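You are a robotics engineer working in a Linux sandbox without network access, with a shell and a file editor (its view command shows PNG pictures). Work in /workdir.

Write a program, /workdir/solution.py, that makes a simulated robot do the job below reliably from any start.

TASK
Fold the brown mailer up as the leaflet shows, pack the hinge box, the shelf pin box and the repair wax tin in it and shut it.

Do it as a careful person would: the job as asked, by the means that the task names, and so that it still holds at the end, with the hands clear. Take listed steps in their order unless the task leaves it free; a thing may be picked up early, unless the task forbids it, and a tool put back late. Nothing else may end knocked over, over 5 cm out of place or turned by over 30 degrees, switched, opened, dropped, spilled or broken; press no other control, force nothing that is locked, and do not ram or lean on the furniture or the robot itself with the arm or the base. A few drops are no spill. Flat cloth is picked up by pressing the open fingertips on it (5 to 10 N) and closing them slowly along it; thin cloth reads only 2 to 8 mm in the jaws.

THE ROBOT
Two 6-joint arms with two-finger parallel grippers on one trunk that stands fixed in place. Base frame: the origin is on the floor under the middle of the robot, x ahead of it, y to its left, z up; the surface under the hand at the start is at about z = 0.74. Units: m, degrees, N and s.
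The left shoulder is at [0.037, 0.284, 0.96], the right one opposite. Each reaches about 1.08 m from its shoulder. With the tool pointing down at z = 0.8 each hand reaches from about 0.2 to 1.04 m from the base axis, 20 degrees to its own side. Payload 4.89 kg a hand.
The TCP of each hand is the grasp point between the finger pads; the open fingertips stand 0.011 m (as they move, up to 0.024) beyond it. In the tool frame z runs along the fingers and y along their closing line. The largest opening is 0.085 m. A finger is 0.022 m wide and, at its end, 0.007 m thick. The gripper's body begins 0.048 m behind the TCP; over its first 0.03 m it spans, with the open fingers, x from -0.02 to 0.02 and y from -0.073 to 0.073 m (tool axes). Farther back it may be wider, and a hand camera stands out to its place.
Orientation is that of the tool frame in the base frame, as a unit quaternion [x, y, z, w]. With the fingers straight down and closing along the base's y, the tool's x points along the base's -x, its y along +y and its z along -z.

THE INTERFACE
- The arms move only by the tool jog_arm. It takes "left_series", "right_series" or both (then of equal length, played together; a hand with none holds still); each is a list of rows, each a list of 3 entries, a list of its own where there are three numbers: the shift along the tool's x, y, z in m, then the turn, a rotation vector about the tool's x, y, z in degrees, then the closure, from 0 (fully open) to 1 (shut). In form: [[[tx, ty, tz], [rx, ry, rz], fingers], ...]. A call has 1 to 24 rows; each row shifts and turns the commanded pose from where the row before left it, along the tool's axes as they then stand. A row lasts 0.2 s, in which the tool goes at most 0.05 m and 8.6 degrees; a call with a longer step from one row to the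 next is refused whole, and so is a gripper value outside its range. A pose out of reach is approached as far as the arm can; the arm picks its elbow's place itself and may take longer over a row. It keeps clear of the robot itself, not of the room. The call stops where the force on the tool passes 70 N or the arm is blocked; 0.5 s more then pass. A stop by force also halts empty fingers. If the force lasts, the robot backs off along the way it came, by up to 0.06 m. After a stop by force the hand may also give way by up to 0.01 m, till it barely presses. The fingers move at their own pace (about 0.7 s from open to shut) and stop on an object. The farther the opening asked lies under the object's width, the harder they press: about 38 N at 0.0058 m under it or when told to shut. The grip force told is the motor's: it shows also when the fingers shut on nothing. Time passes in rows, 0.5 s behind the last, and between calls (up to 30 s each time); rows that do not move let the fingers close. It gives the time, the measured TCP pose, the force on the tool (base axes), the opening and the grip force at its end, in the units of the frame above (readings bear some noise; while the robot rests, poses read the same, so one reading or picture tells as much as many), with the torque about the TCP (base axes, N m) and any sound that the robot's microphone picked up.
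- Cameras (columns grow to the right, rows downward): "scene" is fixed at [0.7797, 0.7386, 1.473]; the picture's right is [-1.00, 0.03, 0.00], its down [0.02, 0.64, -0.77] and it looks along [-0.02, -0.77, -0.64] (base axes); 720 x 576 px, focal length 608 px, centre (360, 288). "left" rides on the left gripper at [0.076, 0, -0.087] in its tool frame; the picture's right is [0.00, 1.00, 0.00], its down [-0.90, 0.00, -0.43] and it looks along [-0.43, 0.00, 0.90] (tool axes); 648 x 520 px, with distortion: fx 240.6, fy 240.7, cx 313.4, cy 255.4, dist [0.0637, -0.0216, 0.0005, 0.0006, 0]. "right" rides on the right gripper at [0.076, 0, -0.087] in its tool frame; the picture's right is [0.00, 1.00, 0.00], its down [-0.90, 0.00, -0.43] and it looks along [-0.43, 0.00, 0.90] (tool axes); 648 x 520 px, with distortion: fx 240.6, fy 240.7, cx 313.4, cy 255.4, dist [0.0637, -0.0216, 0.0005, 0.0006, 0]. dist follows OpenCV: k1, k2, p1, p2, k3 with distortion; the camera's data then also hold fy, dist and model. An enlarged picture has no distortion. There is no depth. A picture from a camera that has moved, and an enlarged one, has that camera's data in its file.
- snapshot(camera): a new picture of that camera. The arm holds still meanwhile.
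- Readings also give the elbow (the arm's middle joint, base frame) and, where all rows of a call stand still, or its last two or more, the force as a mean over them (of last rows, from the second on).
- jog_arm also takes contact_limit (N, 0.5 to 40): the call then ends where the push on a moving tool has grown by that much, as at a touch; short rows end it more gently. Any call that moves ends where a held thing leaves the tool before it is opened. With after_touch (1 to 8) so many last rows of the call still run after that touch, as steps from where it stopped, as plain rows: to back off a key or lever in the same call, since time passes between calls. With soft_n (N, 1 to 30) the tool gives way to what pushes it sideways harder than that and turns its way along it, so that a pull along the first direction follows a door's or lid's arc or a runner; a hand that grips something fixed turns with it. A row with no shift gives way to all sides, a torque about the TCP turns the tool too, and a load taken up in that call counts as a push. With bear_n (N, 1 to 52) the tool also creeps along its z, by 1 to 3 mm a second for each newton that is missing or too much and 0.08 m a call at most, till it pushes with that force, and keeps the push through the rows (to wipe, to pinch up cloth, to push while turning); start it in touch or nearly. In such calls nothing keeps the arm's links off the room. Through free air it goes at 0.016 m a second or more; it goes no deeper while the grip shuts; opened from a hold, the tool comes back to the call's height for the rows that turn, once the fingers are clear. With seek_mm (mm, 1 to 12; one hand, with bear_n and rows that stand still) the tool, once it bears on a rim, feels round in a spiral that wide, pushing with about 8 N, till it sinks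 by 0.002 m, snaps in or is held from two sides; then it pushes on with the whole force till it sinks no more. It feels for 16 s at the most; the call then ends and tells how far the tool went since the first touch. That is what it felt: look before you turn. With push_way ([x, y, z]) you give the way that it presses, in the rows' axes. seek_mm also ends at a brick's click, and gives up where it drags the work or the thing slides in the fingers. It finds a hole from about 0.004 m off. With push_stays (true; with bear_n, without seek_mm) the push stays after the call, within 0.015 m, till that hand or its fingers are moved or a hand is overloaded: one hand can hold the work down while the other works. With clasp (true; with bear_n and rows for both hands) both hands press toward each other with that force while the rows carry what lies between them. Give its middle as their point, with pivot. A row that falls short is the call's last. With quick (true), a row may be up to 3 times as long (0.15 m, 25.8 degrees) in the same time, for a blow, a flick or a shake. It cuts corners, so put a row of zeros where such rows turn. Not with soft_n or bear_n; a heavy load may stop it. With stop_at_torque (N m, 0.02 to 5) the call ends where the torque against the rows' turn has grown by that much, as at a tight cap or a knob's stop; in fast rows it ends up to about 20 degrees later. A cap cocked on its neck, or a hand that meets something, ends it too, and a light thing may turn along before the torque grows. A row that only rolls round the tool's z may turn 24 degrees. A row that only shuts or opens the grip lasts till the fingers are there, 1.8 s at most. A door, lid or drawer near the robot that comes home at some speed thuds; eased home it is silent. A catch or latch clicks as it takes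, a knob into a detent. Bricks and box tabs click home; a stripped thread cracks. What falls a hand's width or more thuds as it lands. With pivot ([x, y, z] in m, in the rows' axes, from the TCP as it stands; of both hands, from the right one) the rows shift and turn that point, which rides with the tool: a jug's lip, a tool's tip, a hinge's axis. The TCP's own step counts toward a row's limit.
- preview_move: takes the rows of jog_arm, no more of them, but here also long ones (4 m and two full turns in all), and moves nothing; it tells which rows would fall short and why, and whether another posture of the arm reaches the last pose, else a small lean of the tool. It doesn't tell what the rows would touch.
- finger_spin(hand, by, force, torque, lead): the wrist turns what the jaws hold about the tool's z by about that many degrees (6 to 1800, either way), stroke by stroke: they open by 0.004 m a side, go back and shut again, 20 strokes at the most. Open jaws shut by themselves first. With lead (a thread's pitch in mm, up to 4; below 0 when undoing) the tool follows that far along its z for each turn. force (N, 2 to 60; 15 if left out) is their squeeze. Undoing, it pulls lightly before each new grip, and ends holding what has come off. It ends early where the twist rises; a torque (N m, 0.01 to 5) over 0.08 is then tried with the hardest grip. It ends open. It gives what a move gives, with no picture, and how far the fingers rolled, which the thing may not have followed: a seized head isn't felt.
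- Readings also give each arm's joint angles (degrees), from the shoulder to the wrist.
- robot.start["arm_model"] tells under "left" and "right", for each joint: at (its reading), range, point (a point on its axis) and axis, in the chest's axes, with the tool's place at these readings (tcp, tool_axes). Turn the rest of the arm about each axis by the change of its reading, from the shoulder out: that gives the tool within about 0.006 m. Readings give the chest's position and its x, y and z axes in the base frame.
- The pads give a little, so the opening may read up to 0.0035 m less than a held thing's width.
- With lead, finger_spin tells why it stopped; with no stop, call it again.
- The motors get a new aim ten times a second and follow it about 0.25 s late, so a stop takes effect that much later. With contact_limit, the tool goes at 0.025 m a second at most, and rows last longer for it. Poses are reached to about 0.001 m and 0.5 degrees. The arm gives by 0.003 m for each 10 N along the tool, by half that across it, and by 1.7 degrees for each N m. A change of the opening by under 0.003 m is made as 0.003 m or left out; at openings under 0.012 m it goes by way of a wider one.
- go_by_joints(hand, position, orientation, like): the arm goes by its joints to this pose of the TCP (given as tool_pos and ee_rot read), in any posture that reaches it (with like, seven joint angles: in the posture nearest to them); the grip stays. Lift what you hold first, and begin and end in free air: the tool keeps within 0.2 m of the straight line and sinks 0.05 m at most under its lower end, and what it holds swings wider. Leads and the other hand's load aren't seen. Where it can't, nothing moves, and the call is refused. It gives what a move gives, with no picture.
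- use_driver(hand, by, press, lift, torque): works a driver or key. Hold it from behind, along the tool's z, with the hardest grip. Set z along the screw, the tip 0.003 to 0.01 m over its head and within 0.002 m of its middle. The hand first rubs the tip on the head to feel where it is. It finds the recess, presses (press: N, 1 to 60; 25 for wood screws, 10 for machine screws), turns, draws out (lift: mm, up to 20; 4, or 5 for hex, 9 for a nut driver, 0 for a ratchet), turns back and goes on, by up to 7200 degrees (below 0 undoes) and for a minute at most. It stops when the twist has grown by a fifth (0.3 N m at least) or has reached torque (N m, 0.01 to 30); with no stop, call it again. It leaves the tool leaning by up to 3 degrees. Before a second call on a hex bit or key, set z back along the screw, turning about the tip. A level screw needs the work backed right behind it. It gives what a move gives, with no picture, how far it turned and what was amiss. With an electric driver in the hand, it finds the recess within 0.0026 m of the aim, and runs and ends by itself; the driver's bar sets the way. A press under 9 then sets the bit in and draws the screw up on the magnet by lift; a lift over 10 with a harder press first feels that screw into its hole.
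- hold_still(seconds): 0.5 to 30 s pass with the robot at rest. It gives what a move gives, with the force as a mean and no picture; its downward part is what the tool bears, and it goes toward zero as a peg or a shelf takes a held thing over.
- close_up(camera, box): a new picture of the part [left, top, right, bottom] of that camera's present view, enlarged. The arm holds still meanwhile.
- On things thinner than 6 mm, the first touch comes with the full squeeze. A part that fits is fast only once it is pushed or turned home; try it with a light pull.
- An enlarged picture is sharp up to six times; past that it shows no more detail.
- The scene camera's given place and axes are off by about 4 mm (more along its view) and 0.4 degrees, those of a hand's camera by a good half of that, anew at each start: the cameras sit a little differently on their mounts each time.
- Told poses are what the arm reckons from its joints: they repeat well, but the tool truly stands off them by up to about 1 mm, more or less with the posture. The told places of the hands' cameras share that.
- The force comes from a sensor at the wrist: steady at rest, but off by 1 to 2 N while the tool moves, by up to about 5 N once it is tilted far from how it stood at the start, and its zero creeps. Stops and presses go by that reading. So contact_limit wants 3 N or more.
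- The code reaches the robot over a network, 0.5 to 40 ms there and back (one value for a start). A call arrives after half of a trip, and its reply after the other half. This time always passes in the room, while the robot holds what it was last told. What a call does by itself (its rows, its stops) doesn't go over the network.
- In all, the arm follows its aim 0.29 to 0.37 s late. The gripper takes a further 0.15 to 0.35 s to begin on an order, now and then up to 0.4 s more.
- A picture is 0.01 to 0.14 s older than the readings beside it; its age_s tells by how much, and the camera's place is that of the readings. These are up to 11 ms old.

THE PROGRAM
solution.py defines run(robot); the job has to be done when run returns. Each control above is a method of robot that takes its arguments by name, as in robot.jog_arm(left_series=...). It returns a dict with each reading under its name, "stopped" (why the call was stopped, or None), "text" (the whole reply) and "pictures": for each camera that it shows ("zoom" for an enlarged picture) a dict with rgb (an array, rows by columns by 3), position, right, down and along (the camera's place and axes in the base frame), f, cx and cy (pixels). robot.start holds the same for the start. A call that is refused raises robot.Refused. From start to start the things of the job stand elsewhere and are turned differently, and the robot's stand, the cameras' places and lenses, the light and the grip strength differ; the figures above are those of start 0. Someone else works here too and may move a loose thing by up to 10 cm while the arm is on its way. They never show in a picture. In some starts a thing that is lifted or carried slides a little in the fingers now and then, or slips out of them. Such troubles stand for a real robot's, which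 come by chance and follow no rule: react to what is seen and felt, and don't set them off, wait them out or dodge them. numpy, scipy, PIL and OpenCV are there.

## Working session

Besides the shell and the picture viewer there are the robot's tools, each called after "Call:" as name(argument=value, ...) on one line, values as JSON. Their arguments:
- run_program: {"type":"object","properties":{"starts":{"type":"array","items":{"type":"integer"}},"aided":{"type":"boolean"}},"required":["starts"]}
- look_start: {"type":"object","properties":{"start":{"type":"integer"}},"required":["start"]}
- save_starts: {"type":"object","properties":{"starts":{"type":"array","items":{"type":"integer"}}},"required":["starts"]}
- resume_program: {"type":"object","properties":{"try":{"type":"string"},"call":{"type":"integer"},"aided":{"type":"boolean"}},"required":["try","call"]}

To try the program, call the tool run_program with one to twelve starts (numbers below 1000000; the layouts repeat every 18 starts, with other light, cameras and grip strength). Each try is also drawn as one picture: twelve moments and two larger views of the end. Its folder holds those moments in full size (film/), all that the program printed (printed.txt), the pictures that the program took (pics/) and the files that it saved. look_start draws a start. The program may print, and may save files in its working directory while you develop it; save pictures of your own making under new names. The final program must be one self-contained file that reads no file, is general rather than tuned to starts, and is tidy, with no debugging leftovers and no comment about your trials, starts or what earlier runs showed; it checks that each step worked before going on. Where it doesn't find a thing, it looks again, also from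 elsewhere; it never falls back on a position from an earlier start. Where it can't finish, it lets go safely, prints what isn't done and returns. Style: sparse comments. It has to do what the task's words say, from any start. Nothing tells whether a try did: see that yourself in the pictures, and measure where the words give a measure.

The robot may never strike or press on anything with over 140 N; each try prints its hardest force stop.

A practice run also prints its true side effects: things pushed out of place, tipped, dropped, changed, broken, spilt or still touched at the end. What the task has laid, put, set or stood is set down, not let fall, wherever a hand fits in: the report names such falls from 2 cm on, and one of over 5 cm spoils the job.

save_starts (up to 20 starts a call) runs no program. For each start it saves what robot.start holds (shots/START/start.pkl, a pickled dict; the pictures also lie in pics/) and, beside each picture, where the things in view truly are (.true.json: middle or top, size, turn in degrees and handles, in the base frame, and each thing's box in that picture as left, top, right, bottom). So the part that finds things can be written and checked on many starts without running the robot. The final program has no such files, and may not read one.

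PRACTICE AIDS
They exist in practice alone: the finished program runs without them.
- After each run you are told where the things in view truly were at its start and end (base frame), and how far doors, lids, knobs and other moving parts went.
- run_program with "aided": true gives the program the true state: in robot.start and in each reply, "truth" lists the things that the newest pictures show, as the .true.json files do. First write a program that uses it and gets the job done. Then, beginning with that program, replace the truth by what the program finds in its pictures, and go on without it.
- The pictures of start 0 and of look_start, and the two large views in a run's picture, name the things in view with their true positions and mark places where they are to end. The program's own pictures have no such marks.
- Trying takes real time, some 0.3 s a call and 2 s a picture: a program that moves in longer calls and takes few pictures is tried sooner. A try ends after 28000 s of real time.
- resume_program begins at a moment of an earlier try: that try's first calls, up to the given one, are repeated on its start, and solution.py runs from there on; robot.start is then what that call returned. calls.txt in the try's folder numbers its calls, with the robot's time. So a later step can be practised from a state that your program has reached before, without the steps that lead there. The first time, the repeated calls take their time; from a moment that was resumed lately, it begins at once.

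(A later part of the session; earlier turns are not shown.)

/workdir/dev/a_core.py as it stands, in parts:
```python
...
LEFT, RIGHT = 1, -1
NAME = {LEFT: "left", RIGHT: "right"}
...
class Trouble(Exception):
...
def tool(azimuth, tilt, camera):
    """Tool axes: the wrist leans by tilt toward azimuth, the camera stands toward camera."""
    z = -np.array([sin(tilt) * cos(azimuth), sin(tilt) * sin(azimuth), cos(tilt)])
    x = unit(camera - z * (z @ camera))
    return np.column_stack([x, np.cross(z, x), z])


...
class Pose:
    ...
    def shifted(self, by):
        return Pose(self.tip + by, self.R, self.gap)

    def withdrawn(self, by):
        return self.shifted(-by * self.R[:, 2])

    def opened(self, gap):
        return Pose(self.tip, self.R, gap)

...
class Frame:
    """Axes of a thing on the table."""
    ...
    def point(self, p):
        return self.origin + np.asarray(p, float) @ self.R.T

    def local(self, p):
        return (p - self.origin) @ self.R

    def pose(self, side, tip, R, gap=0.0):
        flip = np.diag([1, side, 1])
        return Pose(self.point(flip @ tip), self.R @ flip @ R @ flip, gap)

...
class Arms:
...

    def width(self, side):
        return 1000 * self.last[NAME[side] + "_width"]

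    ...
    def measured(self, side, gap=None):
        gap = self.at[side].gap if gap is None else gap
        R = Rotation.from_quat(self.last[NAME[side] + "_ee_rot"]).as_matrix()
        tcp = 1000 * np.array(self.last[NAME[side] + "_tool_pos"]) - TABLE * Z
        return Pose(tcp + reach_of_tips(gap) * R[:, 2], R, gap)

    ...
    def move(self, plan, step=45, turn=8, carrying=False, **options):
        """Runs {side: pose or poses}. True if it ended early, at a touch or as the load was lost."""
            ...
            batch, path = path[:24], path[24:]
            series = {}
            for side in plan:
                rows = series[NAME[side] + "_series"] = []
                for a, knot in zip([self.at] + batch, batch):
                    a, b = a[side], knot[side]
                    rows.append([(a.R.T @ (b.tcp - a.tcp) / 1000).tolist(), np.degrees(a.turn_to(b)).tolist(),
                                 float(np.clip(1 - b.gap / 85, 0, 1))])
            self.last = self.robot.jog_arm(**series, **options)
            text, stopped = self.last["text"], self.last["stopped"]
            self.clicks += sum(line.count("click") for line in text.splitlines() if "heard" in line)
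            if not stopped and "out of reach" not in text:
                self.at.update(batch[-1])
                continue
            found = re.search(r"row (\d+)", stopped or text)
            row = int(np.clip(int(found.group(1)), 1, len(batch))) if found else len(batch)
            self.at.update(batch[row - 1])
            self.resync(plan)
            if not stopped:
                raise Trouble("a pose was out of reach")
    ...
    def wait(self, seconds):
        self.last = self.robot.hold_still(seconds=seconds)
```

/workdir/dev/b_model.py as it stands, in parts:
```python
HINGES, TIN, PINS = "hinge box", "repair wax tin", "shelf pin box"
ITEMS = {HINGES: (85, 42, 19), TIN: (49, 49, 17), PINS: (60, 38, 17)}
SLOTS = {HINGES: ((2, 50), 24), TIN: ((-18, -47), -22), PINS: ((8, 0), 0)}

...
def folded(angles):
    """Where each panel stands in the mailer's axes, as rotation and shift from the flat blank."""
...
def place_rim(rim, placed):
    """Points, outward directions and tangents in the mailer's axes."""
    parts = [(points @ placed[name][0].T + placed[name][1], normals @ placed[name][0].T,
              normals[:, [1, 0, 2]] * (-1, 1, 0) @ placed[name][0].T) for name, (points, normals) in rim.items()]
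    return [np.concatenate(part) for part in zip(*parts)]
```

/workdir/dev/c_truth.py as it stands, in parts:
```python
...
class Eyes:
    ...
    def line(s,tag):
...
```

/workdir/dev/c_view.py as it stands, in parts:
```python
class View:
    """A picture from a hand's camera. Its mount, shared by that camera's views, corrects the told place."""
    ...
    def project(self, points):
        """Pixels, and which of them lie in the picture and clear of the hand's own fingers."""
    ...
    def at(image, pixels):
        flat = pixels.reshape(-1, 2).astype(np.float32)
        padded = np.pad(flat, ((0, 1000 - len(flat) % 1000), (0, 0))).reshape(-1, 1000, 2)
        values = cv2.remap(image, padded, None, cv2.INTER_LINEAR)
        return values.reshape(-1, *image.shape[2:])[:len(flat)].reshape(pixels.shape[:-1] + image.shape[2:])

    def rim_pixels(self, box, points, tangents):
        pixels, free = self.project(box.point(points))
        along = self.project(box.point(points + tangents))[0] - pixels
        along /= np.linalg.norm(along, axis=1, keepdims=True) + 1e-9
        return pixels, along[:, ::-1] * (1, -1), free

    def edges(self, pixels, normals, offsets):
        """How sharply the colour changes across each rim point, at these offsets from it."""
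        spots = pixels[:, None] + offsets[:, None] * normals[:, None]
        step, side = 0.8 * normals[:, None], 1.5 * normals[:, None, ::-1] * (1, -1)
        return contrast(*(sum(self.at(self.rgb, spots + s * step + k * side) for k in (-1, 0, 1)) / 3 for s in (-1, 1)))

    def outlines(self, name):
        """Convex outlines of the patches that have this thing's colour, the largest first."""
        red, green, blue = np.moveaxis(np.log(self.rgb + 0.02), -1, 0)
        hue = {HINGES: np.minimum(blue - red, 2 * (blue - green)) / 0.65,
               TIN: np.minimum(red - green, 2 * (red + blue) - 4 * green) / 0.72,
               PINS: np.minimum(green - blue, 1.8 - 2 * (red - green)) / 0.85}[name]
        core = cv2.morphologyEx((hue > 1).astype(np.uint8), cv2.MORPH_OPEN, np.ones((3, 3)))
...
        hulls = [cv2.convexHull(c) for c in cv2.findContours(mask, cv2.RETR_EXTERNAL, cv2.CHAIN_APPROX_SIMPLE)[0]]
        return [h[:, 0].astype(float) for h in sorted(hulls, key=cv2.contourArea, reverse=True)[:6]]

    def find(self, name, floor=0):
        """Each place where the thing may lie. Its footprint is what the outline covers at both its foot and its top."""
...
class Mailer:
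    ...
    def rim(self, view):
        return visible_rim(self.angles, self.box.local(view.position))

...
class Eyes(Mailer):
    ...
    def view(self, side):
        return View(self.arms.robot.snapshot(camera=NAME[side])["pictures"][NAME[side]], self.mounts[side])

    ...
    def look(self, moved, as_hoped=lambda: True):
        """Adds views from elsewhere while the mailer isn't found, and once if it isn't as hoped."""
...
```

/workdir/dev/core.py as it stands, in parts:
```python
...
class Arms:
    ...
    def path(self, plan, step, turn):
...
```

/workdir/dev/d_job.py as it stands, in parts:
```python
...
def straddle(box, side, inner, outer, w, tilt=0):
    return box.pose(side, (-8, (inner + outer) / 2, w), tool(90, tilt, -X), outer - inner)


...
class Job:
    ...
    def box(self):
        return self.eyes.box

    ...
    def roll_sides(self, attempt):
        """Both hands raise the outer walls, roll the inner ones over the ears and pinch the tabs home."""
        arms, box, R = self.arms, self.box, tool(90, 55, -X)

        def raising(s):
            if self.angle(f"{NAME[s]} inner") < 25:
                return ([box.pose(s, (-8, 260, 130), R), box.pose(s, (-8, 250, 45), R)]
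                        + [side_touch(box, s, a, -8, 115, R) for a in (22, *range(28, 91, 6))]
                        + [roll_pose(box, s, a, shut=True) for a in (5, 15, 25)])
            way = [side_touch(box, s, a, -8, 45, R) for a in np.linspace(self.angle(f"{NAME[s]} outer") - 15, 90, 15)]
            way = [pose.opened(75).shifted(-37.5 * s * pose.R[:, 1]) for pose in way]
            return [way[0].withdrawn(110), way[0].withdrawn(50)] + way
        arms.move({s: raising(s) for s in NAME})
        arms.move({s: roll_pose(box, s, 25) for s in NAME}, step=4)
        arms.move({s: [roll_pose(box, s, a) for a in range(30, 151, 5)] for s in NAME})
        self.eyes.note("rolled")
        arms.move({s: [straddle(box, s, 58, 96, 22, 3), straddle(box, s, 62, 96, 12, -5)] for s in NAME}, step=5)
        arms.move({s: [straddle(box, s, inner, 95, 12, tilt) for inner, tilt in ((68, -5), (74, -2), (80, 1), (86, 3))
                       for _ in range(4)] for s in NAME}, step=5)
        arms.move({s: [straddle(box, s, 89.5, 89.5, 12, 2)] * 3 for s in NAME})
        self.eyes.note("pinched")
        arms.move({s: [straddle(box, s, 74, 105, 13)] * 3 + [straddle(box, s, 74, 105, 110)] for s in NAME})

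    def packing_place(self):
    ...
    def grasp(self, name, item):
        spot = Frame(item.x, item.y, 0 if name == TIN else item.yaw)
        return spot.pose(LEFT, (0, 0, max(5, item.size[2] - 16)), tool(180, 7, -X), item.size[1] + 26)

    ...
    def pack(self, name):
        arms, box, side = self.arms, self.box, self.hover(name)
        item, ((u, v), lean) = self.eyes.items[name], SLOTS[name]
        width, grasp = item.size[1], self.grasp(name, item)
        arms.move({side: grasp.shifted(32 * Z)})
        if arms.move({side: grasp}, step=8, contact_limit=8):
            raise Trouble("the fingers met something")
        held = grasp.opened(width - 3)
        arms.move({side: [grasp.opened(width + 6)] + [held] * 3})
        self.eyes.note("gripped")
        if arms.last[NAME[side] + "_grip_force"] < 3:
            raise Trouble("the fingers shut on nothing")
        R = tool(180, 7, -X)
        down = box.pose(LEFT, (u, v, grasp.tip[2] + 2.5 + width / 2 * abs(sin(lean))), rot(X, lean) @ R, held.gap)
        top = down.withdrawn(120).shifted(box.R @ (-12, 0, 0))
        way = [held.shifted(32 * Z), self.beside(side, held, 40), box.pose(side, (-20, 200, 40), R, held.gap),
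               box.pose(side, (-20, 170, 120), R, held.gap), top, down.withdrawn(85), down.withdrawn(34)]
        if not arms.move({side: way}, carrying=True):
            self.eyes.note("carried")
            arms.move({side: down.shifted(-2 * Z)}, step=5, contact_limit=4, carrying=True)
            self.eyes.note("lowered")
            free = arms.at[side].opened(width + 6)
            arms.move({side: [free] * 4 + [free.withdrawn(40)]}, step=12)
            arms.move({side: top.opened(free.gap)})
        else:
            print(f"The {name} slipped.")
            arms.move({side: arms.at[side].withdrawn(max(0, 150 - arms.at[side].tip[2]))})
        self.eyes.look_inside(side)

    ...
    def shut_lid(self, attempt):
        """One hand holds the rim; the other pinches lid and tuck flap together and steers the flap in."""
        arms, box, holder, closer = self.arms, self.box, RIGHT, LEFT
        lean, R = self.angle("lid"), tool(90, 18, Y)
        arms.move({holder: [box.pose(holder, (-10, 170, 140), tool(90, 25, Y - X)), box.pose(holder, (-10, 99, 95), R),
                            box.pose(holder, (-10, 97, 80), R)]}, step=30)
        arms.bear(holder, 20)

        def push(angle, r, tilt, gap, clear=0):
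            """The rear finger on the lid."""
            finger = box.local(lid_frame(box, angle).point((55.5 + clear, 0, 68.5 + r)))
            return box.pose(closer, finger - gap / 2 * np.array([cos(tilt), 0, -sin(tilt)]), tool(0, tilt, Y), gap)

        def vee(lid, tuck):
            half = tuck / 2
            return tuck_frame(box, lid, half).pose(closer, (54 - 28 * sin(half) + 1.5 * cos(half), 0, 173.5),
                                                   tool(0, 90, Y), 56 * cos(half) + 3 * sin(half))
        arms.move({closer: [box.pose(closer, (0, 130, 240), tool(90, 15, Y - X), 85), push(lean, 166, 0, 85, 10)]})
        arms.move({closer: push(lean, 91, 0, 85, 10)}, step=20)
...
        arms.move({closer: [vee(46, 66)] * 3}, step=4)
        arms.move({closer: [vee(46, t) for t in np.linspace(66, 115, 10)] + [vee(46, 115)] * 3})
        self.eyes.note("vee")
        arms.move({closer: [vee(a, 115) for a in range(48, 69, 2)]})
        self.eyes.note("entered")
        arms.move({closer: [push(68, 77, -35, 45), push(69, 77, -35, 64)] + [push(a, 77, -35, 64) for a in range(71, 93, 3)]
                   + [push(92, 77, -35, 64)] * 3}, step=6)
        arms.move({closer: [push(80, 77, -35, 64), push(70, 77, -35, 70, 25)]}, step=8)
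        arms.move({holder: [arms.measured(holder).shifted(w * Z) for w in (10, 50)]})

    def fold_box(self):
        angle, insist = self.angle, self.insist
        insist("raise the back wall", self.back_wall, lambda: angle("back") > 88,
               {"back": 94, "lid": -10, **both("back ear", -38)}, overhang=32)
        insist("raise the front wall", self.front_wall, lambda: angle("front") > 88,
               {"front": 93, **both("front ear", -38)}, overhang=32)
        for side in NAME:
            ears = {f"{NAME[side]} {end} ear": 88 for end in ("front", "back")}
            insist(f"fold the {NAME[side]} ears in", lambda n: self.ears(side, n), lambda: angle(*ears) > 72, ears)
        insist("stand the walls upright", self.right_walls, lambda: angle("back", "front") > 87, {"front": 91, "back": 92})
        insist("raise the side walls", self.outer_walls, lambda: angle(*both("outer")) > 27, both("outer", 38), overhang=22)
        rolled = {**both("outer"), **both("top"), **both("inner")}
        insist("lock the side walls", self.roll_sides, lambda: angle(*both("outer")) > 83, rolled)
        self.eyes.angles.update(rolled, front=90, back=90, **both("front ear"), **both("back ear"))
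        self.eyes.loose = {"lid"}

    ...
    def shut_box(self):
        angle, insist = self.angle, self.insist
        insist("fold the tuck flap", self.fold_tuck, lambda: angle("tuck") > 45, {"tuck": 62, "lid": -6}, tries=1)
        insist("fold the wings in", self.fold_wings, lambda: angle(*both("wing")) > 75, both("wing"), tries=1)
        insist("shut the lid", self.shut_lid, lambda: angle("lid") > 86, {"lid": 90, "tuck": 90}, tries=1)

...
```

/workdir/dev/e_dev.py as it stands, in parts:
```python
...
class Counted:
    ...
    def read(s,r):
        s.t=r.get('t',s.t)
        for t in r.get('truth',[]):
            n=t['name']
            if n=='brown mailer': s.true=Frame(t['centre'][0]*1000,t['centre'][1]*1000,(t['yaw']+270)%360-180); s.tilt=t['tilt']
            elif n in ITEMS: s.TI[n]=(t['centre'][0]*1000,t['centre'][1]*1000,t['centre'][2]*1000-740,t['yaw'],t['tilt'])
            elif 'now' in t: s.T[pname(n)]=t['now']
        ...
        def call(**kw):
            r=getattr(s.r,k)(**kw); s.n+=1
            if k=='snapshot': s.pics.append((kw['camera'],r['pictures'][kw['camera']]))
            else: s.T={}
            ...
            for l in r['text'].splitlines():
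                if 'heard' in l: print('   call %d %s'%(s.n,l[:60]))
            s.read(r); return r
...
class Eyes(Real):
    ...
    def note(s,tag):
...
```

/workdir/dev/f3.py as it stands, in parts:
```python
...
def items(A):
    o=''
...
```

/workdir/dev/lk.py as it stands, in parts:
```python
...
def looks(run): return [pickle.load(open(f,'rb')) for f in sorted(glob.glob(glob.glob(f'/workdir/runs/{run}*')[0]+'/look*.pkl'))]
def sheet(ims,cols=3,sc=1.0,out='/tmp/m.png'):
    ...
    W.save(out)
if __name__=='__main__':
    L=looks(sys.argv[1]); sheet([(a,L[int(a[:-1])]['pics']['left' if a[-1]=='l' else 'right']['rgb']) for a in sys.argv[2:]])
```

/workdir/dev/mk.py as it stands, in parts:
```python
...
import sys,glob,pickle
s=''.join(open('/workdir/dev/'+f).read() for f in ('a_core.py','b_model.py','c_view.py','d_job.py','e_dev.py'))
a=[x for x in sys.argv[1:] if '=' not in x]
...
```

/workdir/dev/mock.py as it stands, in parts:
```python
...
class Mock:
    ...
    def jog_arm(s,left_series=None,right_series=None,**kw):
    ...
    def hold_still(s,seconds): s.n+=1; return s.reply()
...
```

View /workdir/runs/034_start2/film.png

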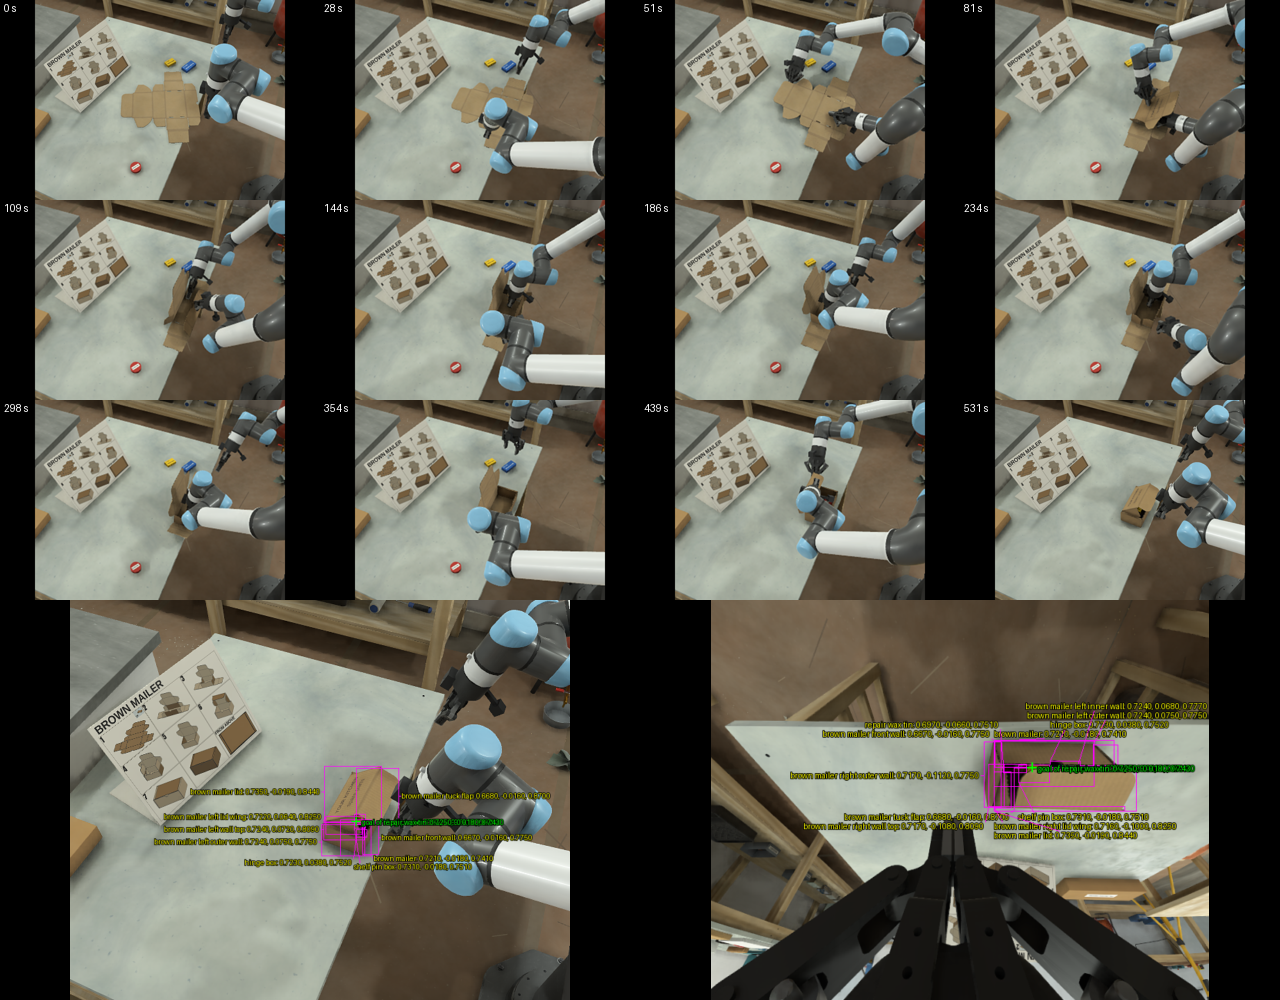

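```bash
cd /workdir; cut -c1-220 runs/029*/printed.txt | sed 's/F=[0-9]* //; s/L[iot]=[0-9]* //g; s/R[iot]=[0-9]* //g; s/[LR][bf]e=[0-9]* //g' | tail -24; ls runs/029*; grep -n "def close\|def vee\|def V\|def shut" dev/*.py dev/old2/*.py | head; ls -la dev/old2 dev/*.py | awk '{print $8,$9}' | tr '\n' ' '
```

```text
start: M(699,-78,0) y-1 t0 Lw=92 Rw=88 T=61 | lF[ 0  0 -1]w31.3 rF[1 0 0]w31.3
rim: M(699,-77,0) y-1 t0 B=90 Lw=92 Rw=88 T=61 lid=-7 | lF[ 0  0 -1]w31.3 rF[-5 -1 20]
push 14: M(699,-77,0) y-1 t0 B=91 Lw=92 Rw=88 T=61 lid=12 | lF[3 0 0] rF[-6 -1 21]
push 30: M(699,-77,0) y-1 t0 B=91 Lw=92 Rw=88 T=61 lid=27 | lF[3 0 1] rF[-6  0 20]
push 46: M(699,-77,0) y-1 t0 Lw=92 Rw=89 T=61 lid=43 | lF[3 0 1] rF[-6 -1 21]
[v0]: M(699,-77,0) y-1 t0 Lw=92 Rw=89 T=61 lid=43 | lF[3 0 1] rF[-6 -1 21]
vee: M(699,-77,0) y-1 t0 Lw=92 Rw=89 T=66 lid=43 | lF[-1  1  3]w48.4 rF[-5  0 21]
   ! stopped in row 10 (left hand): the held thing left the tool; the commanded pose is now the measured one
[v1]: M(699,-77,0) y-1 t0 Lw=92 Rw=89 T=112 lid=45 | lF[-4  1  4]w32.9 rF[-5 -1 21]
[v2]: M(699,-77,0) y-1 t0 Lw=92 Rw=89 T=111 lid=66 | lF[-4 -2  4]w33.5 rF[-5 -1 20]
[v3]: M(699,-77,0) y-1 t0 B=91 Lw=92 Rw=89 T=107 lid=62 | lF[0 0 0]w49.3 rF[-5 -1 21]
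calls.txt
film
film.png
pics
printed.txt
solution.py
v0.json
v0.png
v1.json
v1.png
v2.json
v2.png
v3.json
v3.png
dev/d_job.py:379:    def shut_lid(self, attempt):
dev/d_job.py:392:        def vee(lid, tuck):
dev/d_job.py:431:    def shut_box(self):
dev/f3.py:71:def vee(M,T,a,t,r=35,more=0,back=0):
dev/f3.py:73:def shut(A,M,T):
dev/old2/d_job_v1.py:312:    def shut_lid(self, attempt):
dev/old2/d_job_v1.py:325:        def vee(lid, tuck):
dev/old2/f3.py:71:def vee(M,T,a,t,r=35,more=0,back=0):
dev/old2/f3.py:73:def shut(A,M,T):
dev/old2/x1.py:18:def shut1(A,M,T):
10:05 dev/a_core.py 10:08 dev/b_model.py 09:46 dev/c_truth.py 10:08 dev/c_view.py 08:55 dev/core.py 10:08 dev/d_job.py 08:55 dev/dbg.py 10:08 dev/e_dev.py 07:05 dev/f1.py 08:37 dev/f2.py 08:59 dev/f3.py 09:29 dev/g1.py 09:30 dev/g2.py 09:31 dev/grid.py 06:13 dev/kin.py 06:14 dev/lib.py 09:42 dev/lk.py 10:08 dev/mk.py 09:47 dev/mock.py 05:40 dev/mont.py 09:00 dev/q.py 05:42 dev/rect.py 06:13 dev/t1.py 06:11 dev/top.py 09:44 dev/vt.py 10:05 dev/x1.py 10:06 dev/x2.py       09:46 . 10:08 .. 09:26 core.py 09:46 d_job_v1.py 09:26 dbg.py 09:26 f1.py 09:26 f2.py 09:26 f3.py 09:26 mock.py 09:26 x1.py 09:26 x2.py 
```

```bash
cd /workdir; sed -n '/^def vee/,$p' runs/029*/solution.py | head -50; grep -n "^def lidP\|^def lid\|^def tuck\|^def push\|^def rear" -A4 runs/029*/solution.py | head -50; echo ------; sed -n '/^def run/,$p' runs/030*/solution.py | head -30
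```

```text
def vee(M,T,a,t,r=35,more=0,back=0):
    return tuck(M,a,t/2).pose(T,(54-r*sin(t/2)+1.5*cos(t/2)+back,0,173.5),tool(0,90,Y),min(85,2*(r*cos(t/2)+1.5*sin(t/2))+more))
def shut(A,M,T):
    H=-T
    R=tool(0,18,Y)
    def push(a,clear=0,up=0): return M.pose(T,M.local(lid(M,a).point((55.5+clear,0,153.5+up)))-42.5*np.array([cos(18),0,-sin(18)]),R,85)
    A.move({T:[M.pose(T,(10,120,250),tool(90,15,Y),85),push(LEAN,12,75)]}); A.move({T:push(LEAN,12)},step=20)
    go(A,{T:[push(a) for a in range(-6,46,4)]}); shot(A,'v0',M.point((0,0,100)),180)
    A.move({T:[vee(M,T,46,66)]},step=4); say(A,'vee')
    go(A,{T:[vee(M,T,46,66+49*k) for k in np.linspace(0,1,10)]}); shot(A,'v1',M.point((0,0,100)),180)
    go(A,{T:[vee(M,T,a,115) for a in range(48,66,2)]}); shot(A,'v2',M.point((0,0,100)),180)
    R=tool(90,40,-X); P=lambda a,up=0:lid(M,a).against(H,np.array([55.5+up,50,68.5+78]),X,rot(Y,a)@R)
    A.move({H:A.measured(H).shifted(25*Z)}); A.move({H:[M.pose(H,(-15,125,140),R),P(64,14),P(65)]},step=20); say(A,'second')
    A.move({T:[vee(M,T,64,115,more=16)]*3+[vee(M,T,64,115,more=16,back=60),M.pose(T,(-60,200,170),tool(90,30,-X))]}); say(A,'left')
    go(A,{H:[P(a) for a in range(67,88,2)]}); shot(A,'v3',M.point((0,0,60)),160)
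    for a in (89,91,93,95):
        go(A,{H:[P(a)]*2}); say(A,str(a))
    A.move({H:[P(80),P(60,30),M.pose(H,(-40,230,150),tool(90,30,-X))]},step=15); A.wait(3); shot(A,'v4',M.point((0,0,60)),160); items(A)
def run(robot):
    A=Arms(robot); say(A,'start')
    if type(robot).__name__=='Mock': park(A,truthframe(A)); shot(A,'0')
    else:
        KNOWN.update({'hinge box':dict(centre=[.736,-.416,.749],yaw=-179,tilt=0),'shelf pin box':dict(centre=[.815,-.347,.748],yaw=-83,tilt=0),'repair wax tin':dict(centre=[.722,.277,.748],yaw=0,tilt=0)})
        for s in NAME: A.at[s]=A.measured(s,0)
        carry_in(A)
    packing(A); fold_tuck(A,truthframe(A),RIGHT); wings(A,truthframe(A))
    hold_rim(A,truthframe(A),RIGHT); shut(A,truthframe(A),LEFT)
def wings1(A,M):
    L=lid(M,LEAN)
    def pinch(s,a,gap=0,back=0):
        R=tool(90+a,55,-Z); return L.pose(s,np.array([54-30*sin(a),82+30*cos(a),122])-back*R[:,2],R,gap)
    A.move({s:[M.pose(s,(30,210,200),tool(90,45,-X),30),pinch(s,0,30,60)] for s in NAME}); A.move({s:[pinch(s,0,30)]+[pinch(s,0)]*3 for s in NAME},step=25); say(A,'wings held')
    go(A,{s:[pinch(s,a) for a in range(5,91,5)] for s in NAME}); shot(A,'w1',M.point((0,0,120)),200)
    go(A,{s:[pinch(s,a) for a in range(80,39,-10)] for s in NAME})
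    A.move({s:[pinch(s,42,24)]*3+[pinch(s,42,24,50)] for s in NAME},step=25); say(A,'released')
def wings2(A,M):
    L=lid(M,LEAN); R=tool(90,55,-Z)
    def fork(s,a,r=38):
        front=54-r*sin(a)+1.5*cos(a); return L.pose(s,((front+57)/2,82+r*cos(a)+1.5*sin(a)+6.3,120),R,57-front)
    A.move({s:[L.pose(s,(20,170,160),tool(105,55,-Z),24),fork(s,25)] for s in NAME})
    go(A,{s:[fork(s,a) for a in range(35,96,5)] for s in NAME}); shot(A,'w2',M.point((0,0,120)),200)
    go(A,{s:[fork(s,a) for a in range(100,163,4)] for s in NAME}); shot(A,'w3',M.point((0,0,120)),200)
    A.wait(3)
    A.move({s:[fork(s,a) for a in range(150,69,-10)]+[L.pose(s,(35,160,160),R,40),M.pose(s,(-10,220,190),tool(90,35,-X),30)] for s in NAME}); shot(A,'w4',M.point((0,0,120)),200)
def shut1(A,M,T):
    def push(a,clear=0,up=0):
        tilt=np.interp(a,[-6,46],[0,11]); return M.pose(T,M.local(lid(M,a).point((55.5+clear,0,160+up)))-42.5*np.array([cos(tilt),0,-sin(tilt)]),tool(0,tilt,Y),85)
    A.move({T:[M.pose(T,(0,130,240),tool(90,15,Y-X),85),push(LEAN,10,75)]}); A.move({T:push(LEAN,10)},step=20)
    for a0,a1 in ((-6,14),(18,30),(34,46)):
        go(A,{T:[push(a) for a in range(a0,a1+1,4)]}); say(A,'push %d'%a1)
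257:def lid(M,a): return M.hinged(54,68.5,a)
258:def tuck(M,a,t): return lid(M,a).hinged(54,173.5,t)
259-def fold_tuck(A,M,H):
260-    W=-H; L=lid(M,LEAN); R=tool(90,50,Z)
261-    def at(t,clear=0): 
262-        T=tuck(M,LEAN,t); Rw=tool(np.interp(t,[0,90],[65,100]),50,-X); n=M.R.T@T.R@X
------
def run(robot):
    A=Arms(robot); say(A,'start')
    if type(robot).__name__=='Mock': park(A,truthframe(A)); shot(A,'0')
    else:
        KNOWN.update({'hinge box':dict(centre=[.736,-.416,.749],yaw=-179,tilt=0),'shelf pin box':dict(centre=[.815,-.347,.748],yaw=-83,tilt=0),'repair wax tin':dict(centre=[.722,.277,.748],yaw=0,tilt=0)})
        for s in NAME: A.at[s]=A.measured(s,0)
        carry_in(A)
    packing(A); fold_tuck(A,truthframe(A),RIGHT); wings(A,truthframe(A))
    hold_rim(A,truthframe(A),RIGHT); shut(A,truthframe(A),LEFT)
def run(robot):
    A=Arms(robot); say(A,'start'); M=truthframe(A); T=LEFT; H=RIGHT
    def press(a,gap,tilt,r=77,clear=0):
        R=tool(180,tilt,Y); return M.pose(T,M.local(lid(M,a).point((55.5+clear,0,68.5+r)))-gap/2*np.array([cos(tilt),0,sin(tilt)*1]),R,gap)
    go(A,{T:[press(68,45,35),press(69,64,35)]},step=6); say(A,'opened')
    for a in (74,80,84,87,89,90,91,92):
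        go(A,{T:[press(a,64,35)]*2},step=5); say(A,str(a))
    shot(A,'y1',M.point((0,0,60)),160)
    A.move({T:[press(80,64,35),press(70,70,35,clear=25),M.pose(T,(-60,200,170),tool(90,30,-X))]},step=8); A.wait(3); shot(A,'y2',M.point((0,0,60)),160)
    A.move({H:[A.measured(H).shifted(40*Z),M.pose(H,(-40,230,150),tool(90,30,-X))]}); A.wait(20); shot(A,'y3',M.point((0,0,60)),160)
```

```bash
cd /workdir; grep -n "^def shut1" -A22 runs/029*/solution.py | tail -17;  grep -n "^def hold_rim" -A6 runs/029*/solution.py; grep -n "^def go" -A10 runs/029*/solution.py
```

```text
332:def shut1(A,M,T):
333-    def push(a,clear=0,up=0):
334-        tilt=np.interp(a,[-6,46],[0,11]); return M.pose(T,M.local(lid(M,a).point((55.5+clear,0,160+up)))-42.5*np.array([cos(tilt),0,-sin(tilt)]),tool(0,tilt,Y),85)
335-    A.move({T:[M.pose(T,(0,130,240),tool(90,15,Y-X),85),push(LEAN,10,75)]}); A.move({T:push(LEAN,10)},step=20)
336-    for a0,a1 in ((-6,14),(18,30),(34,46)):
337-        go(A,{T:[push(a) for a in range(a0,a1+1,4)]}); say(A,'push %d'%a1)
338-    shot(A,'v0',M.point((0,0,100)),180)
339-    A.move({T:[vee(M,T,46,66,28)]},step=4); say(A,'vee')
340-    go(A,{T:[vee(M,T,46,66+49*k,28) for k in np.linspace(0,1,10)]}); shot(A,'v1',M.point((0,0,100)),180)
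341-    go(A,{T:[vee(M,T,a,115,28) for a in range(48,69,2)]}); shot(A,'v2',M.point((0,0,100)),180)
342-    A.move({T:[vee(M,T,68,115,28,more=16)]*3+[vee(M,T,68,115,28,more=16,back=50)]}); A.wait(3); shot(A,'v3',M.point((0,0,100)),180)
343-def run(robot):
344-    A=Arms(robot); say(A,'start'); M=truthframe(A)
345-    if type(robot).__name__=='Mock': park(A,M); shot(A,'0')
346-    hold_rim(A,M,RIGHT); shut1(A,truthframe(A),LEFT)
285:def hold_rim(A,M,H):
286-    R=tool(90,18,Y)
287-    A.move({H:[M.pose(H,(-10,170,140),tool(90,25,-X+Y)),M.pose(H,(-10,99,95),R),M.pose(H,(-10,97,80),R)]},step=30); A.bear(H,20); say(A,'rim')
288-def vee(M,T,a,t,r=35,more=0,back=0):
289-    return tuck(M,a,t/2).pose(T,(54-r*sin(t/2)+1.5*cos(t/2)+back,0,173.5),tool(0,90,Y),min(85,2*(r*cos(t/2)+1.5*sin(t/2))+more))
290-def shut(A,M,T):
291-    H=-T
213:def go(A,plan,**k):
214-    for _ in range(4):
215-        r=A.move(plan,**k)
216-        if not r or 'left the tool' not in r: return r
217-        plan={s:(w[-1] if isinstance(w,list) else w) for s,w in plan.items()}
218-EDGE=583; LATE=1
219-def park(A,M,sides=NAME):
220-    A.move({s:M.pose(s,(-40,230,150),tool(90,30,-X),A.at[s].gap) for s in sides})
221-def carry_in(A):
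222-    M=truthframe(A); G=Frame(max(EDGE+75,690),M.origin[1],0); R=tool(90,0,-X)
223-    go(A,{s:[M.pose(s,(-8,89.5,15),R),G.pose(s,(-8,89.5,15),R),G.pose(s,(-8,89.5,12),R)] for s in NAME},step=15)
```

```bash
cd /workdir/dev; cat > vt.py <<'EOF'
import time,sys
for f in ('a_core.py','b_model.py','c_view.py'): exec(open('/workdir/dev/'+f).read())
from lk import *
np.set_printoptions(precision=1,suppress=True,linewidth=200,legacy='1.25')
def load(st):
    E=Eyes(None); E.box=Frame(*st['box']); E.angles=dict(st['angles']); E.loose=set(st['loose']); E.edge=st['edge']; E.mounts={k:np.array(v) for k,v in st['mounts'].items()}; return E
def views(E,l): return [View(p,E.mounts[LEFT if c=='left' else RIGHT]) for c,p in l['pics']]
def overlay(M,view,sc=2,rim=True,items=False,centre=None):
    im=cv2.resize(view.picture['rgb'],None,fx=sc,fy=sc,interpolation=cv2.INTER_CUBIC)
    p,_,t=place_rim(M.rim(view),folded(M.angles)); px,n,free=view.rim_pixels(M.box,p,t); s=view.edges(px,n,np.linspace(-1,1,3)).max(1)
    if rim:
      for q,k in zip(px[free],s[free]): cv2.circle(im,tuple(np.round(((q+.5)*sc-.5)*16).astype(int)),16,(0,255,0) if k>.07 else (255,0,0),-1,cv2.LINE_AA,4)
    if items:
      for nm in ITEMS:
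        for o in view.outlines(nm): cv2.polylines(im,[((o+.5)*sc).astype(np.int32)],True,(0,255,255))
    c=view.project(M.box.point((0,0,50)) if centre is None else centre)[0]
    c=np.clip((c*sc-(324,260)).astype(int),0,(648*sc-648,520*sc-520))
    return im[c[1]:c[1]+520,c[0]:c[0]+648]
def fr(b): return np.array([b.x,b.y,b.yaw])
def sh(n): return {'front':'F','back':'B','lid':'lid','tuck':'T'}.get(n) or n[0].upper()+''.join(w[0] for w in n.split()[1:])
if __name__=='__main__':
    # vt.py RUN look.view[:scale] ...
    ims=[]; run=None
    for a in sys.argv[1:]:
        if '.' not in a: run=a; L=looks(a); continue
        a,_,sc=a.partition(':'); i,k=map(int,a.split('.')); E=load(L[i]['state']); ims.append((run+' '+a,overlay(E,views(E,L[i])[k],int(sc or 2),items=True)))
    sheet(ims)
EOF
python3 vt.py 034_start7 14.0:1 14.1 14.2 10.0 16.0:1 034_start2 17.0
```

```text
(no output)
```

View /tmp/m.png

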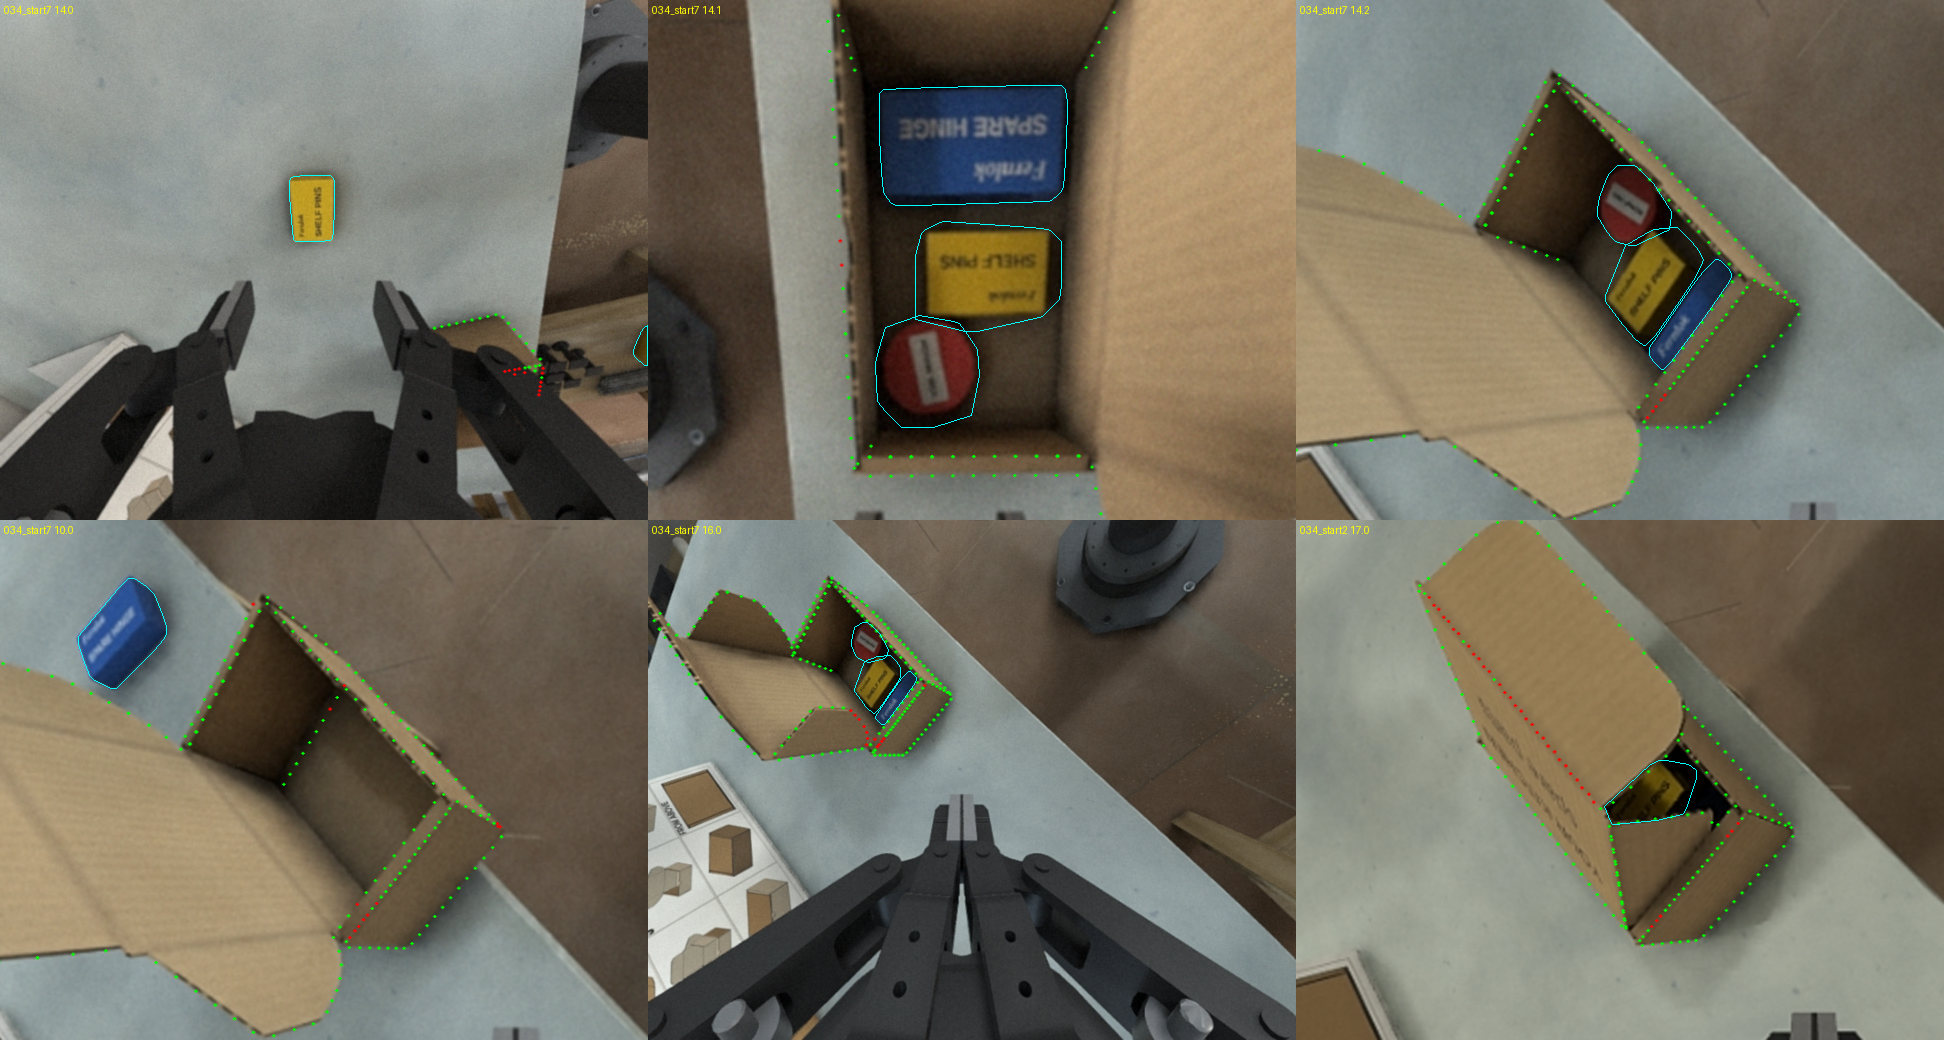

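```bash
cd /workdir/dev; python3 - <<'EOF'
s=open('c_view.py').read()
s=s.replace("mask = cv2.morphologyEx(cv2.dilate(core, np.ones((11, 11))) & (hue > 0.42), cv2.MORPH_CLOSE, np.ones((17, 17)))",
"fringe = cv2.dilate(core, np.ones((9, 9))) & (hue > 0.42) & (self.rgb[..., 2] > 0.25)\n        mask = cv2.morphologyEx(core | fringe, cv2.MORPH_CLOSE, np.ones((17, 17)))")
s=s.replace('self.arms.robot.snapshot(camera=NAME[side])["pictures"]','self.arms.call("snapshot", camera=NAME[side])["pictures"]')
open('c_view.py','w').write(s)
s=open('a_core.py').read()
s=s.replace('''    def width(self, side):''','''    def call(self, control, **arguments):
        reply = getattr(self.robot, control)(**arguments)
        self.clicks += sum(line.count("click") for line in reply["text"].splitlines() if "heard" in line)
        return reply

    def width(self, side):''')
s=s.replace("self.robot.jog_arm(**series, **options)",'self.call("jog_arm", **series, **options)').replace('''            self.clicks += sum(line.count("click") for line in text.splitlines() if "heard" in line)\n''','').replace("self.robot.hold_still(seconds=seconds)",'self.call("hold_still", seconds=seconds)')
open('a_core.py','w').write(s)
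s=open('b_model.py').read()
s=s.replace("SLOTS = {HINGES: ((2, 50), 24), TIN: ((-18, -47), -22), PINS: ((8, 0), 0)}","SLOTS = {HINGES: ((4, 49), 24), TIN: ((22, -48), -22), PINS: ((-11, -4), 0)}")
open('b_model.py','w').write(s)
s=open('d_job.py').read()
def sub(a,b,new):
    global s
    i=s.index(a); j=s.index(b,i); s=s[:i]+new+s[j:]
s=s.replace('''        arms.move({s: [straddle(box, s, 74, 105, 13)] * 3 + [straddle(box, s, 74, 105, 110)] for s in NAME})
''','''        arms.move({s: [straddle(box, s, 74, 105, 13)] * 3 + [straddle(box, s, 74, 105, 100)] for s in NAME})

    def press_tabs(self):
        """Presses on the side walls' tops until their four tabs have clicked home."""
        arms, box = self.arms, self.box
        for u, w in ((0, 62), (22, 59), (-12, 57)):
            if arms.clicks < 4:
                above = {s: box.pose(s, (u, 87, 84), tool(90, 4, -X)) for s in NAME}
                arms.move({s: [above[s].shifted(25 * Z)] + [above[s]] * 2 for s in NAME})
                arms.move({s: [above[s].shifted((w - 84) * Z)] * 3 for s in NAME}, step=3)
                self.eyes.note("tabs")
                arms.move({s: above[s].shifted(25 * Z) for s in NAME})
''')
s=s.replace('''        self.eyes.angles.update(rolled,''','''        self.press_tabs()
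        self.eyes.angles.update(rolled,''')
s=s.replace('''arms.last[NAME[side] + "_grip_force"] < 3:''','''arms.width(side) < width - 2.3:''')
s=s.replace("free = arms.at[side].opened(width + 6)","free = arms.at[side].opened(width + 4)")
s=s.replace("max(5, item.size[2] - 16)","max(6, item.size[2] - 16)")
sub('        arms.move({closer: [box.pose(closer, (0, 130, 240)','        arms.move({holder: [arms.measured(holder).shifted(w * Z) for w in (10, 50)]})','''        behind = push(lean, 91, 0, 85, 10)
        arms.move({closer: [box.pose(closer, (0, 130, 240), tool(90, 15, Y - X), 85), behind.shifted(80 * Z)]})
        arms.move({closer: behind}, step=20)
        arms.move({closer: [push(a, 91, np.interp(a, [-6, 46], [0, 11]), 85) for a in np.linspace(lean, 46, 14)]})
        arms.move({closer: [vee(46, 66)] * 3}, step=4)
        bend = 130 + 4 * attempt
        arms.move({closer: [vee(46, t) for t in np.linspace(66, bend, 12)] + [vee(46, bend)] * 3})
        self.eyes.note("vee")
        pinched = arms.width(closer)
        arms.move({closer: [vee(a, bend) for a in range(48, 69, 2)]})
        self.eyes.note("entered")
        if arms.width(closer) > pinched + 2.5:
            arms.move({closer: [vee(a, bend) for a in (60, 52, 44)] + [vee(40, 60)] * 3 + [vee(40, 60).withdrawn(70)]}, step=12)
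            raise Trouble("the tuck flap met the front wall")
        arms.move({closer: [push(68, 77, -22, 34)] + [push(68, 77, -20, 64)] * 3
                   + [push(a, 77, -20, 64) for a in (*range(71, 93, 3), 92, 92, 92)]}, step=6)
        self.eyes.note("shut")
        arms.move({closer: [push(80, 77, -20, 64), push(70, 77, -20, 70, 25)]}, step=8)
''')
s=s.replace('{"lid": 90, "tuck": 90}, tries=1)','{"lid": 90, "tuck": 90})')
open('d_job.py','w').write(s)
EOF
./mk.py; python3 - <<'EOF'
import sys; sys.path.insert(0,'/workdir/dev')
from vt import *
for run in ('034_start2','034_start7'):
    L=looks(run)
    for i in (12,13,14):
        E=load(L[i]['state']); V=views(E,L[i]); T=Frame(*L[i]['box'])
        for n in ITEMS:
            f=min(V[1].find(n,3),key=lambda i:i.misfit,default=None)
            if f and abs(T.local(f.origin)[1])<90 and i==14: print(run,n,T.local(f.origin)[:2],'%.1f'%f.misfit,T.local(np.array(L[i]['items'][n][:3]))[:2])
        n=list(ITEMS)[i-12]; f=min(V[0].find(n),key=lambda i:i.misfit); t=L[0]['items'][n]; print('  hover',n,fr(f)-(t[0],t[1],(t[3]+90)%180-90),'%.1f'%f.misfit)
EOF
```

```text
  hover hinge box [-1.2  2.   0.2] 1.9
  hover repair wax tin [   1.6    0.1 -115.8] 1.6
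034_start2 hinge box [ 3.8 57.5] 2.3 [ 2. 57.]
034_start2 repair wax tin [-17.3 -48.5] 1.5 [-19. -48.]
034_start2 shelf pin box [12.5  0. ] 5.1 [11.  0.]
  hover shelf pin box [-0.9  1.3 -0.5] 2.7
  hover hinge box [-0.4  0.9 -0.4] 2.0
  hover repair wax tin [  0.2  -1.9 165.7] 2.1
034_start7 hinge box [ 1.2 55.3] 1.7 [ 1. 54.]
034_start7 repair wax tin [-21.7 -49.3] 2.5 [-21. -49.]
034_start7 shelf pin box [ 9.6 -3.1] 5.5 [ 9. -2.]
  hover shelf pin box [-0.1  0.8  0.1] 2.2
```

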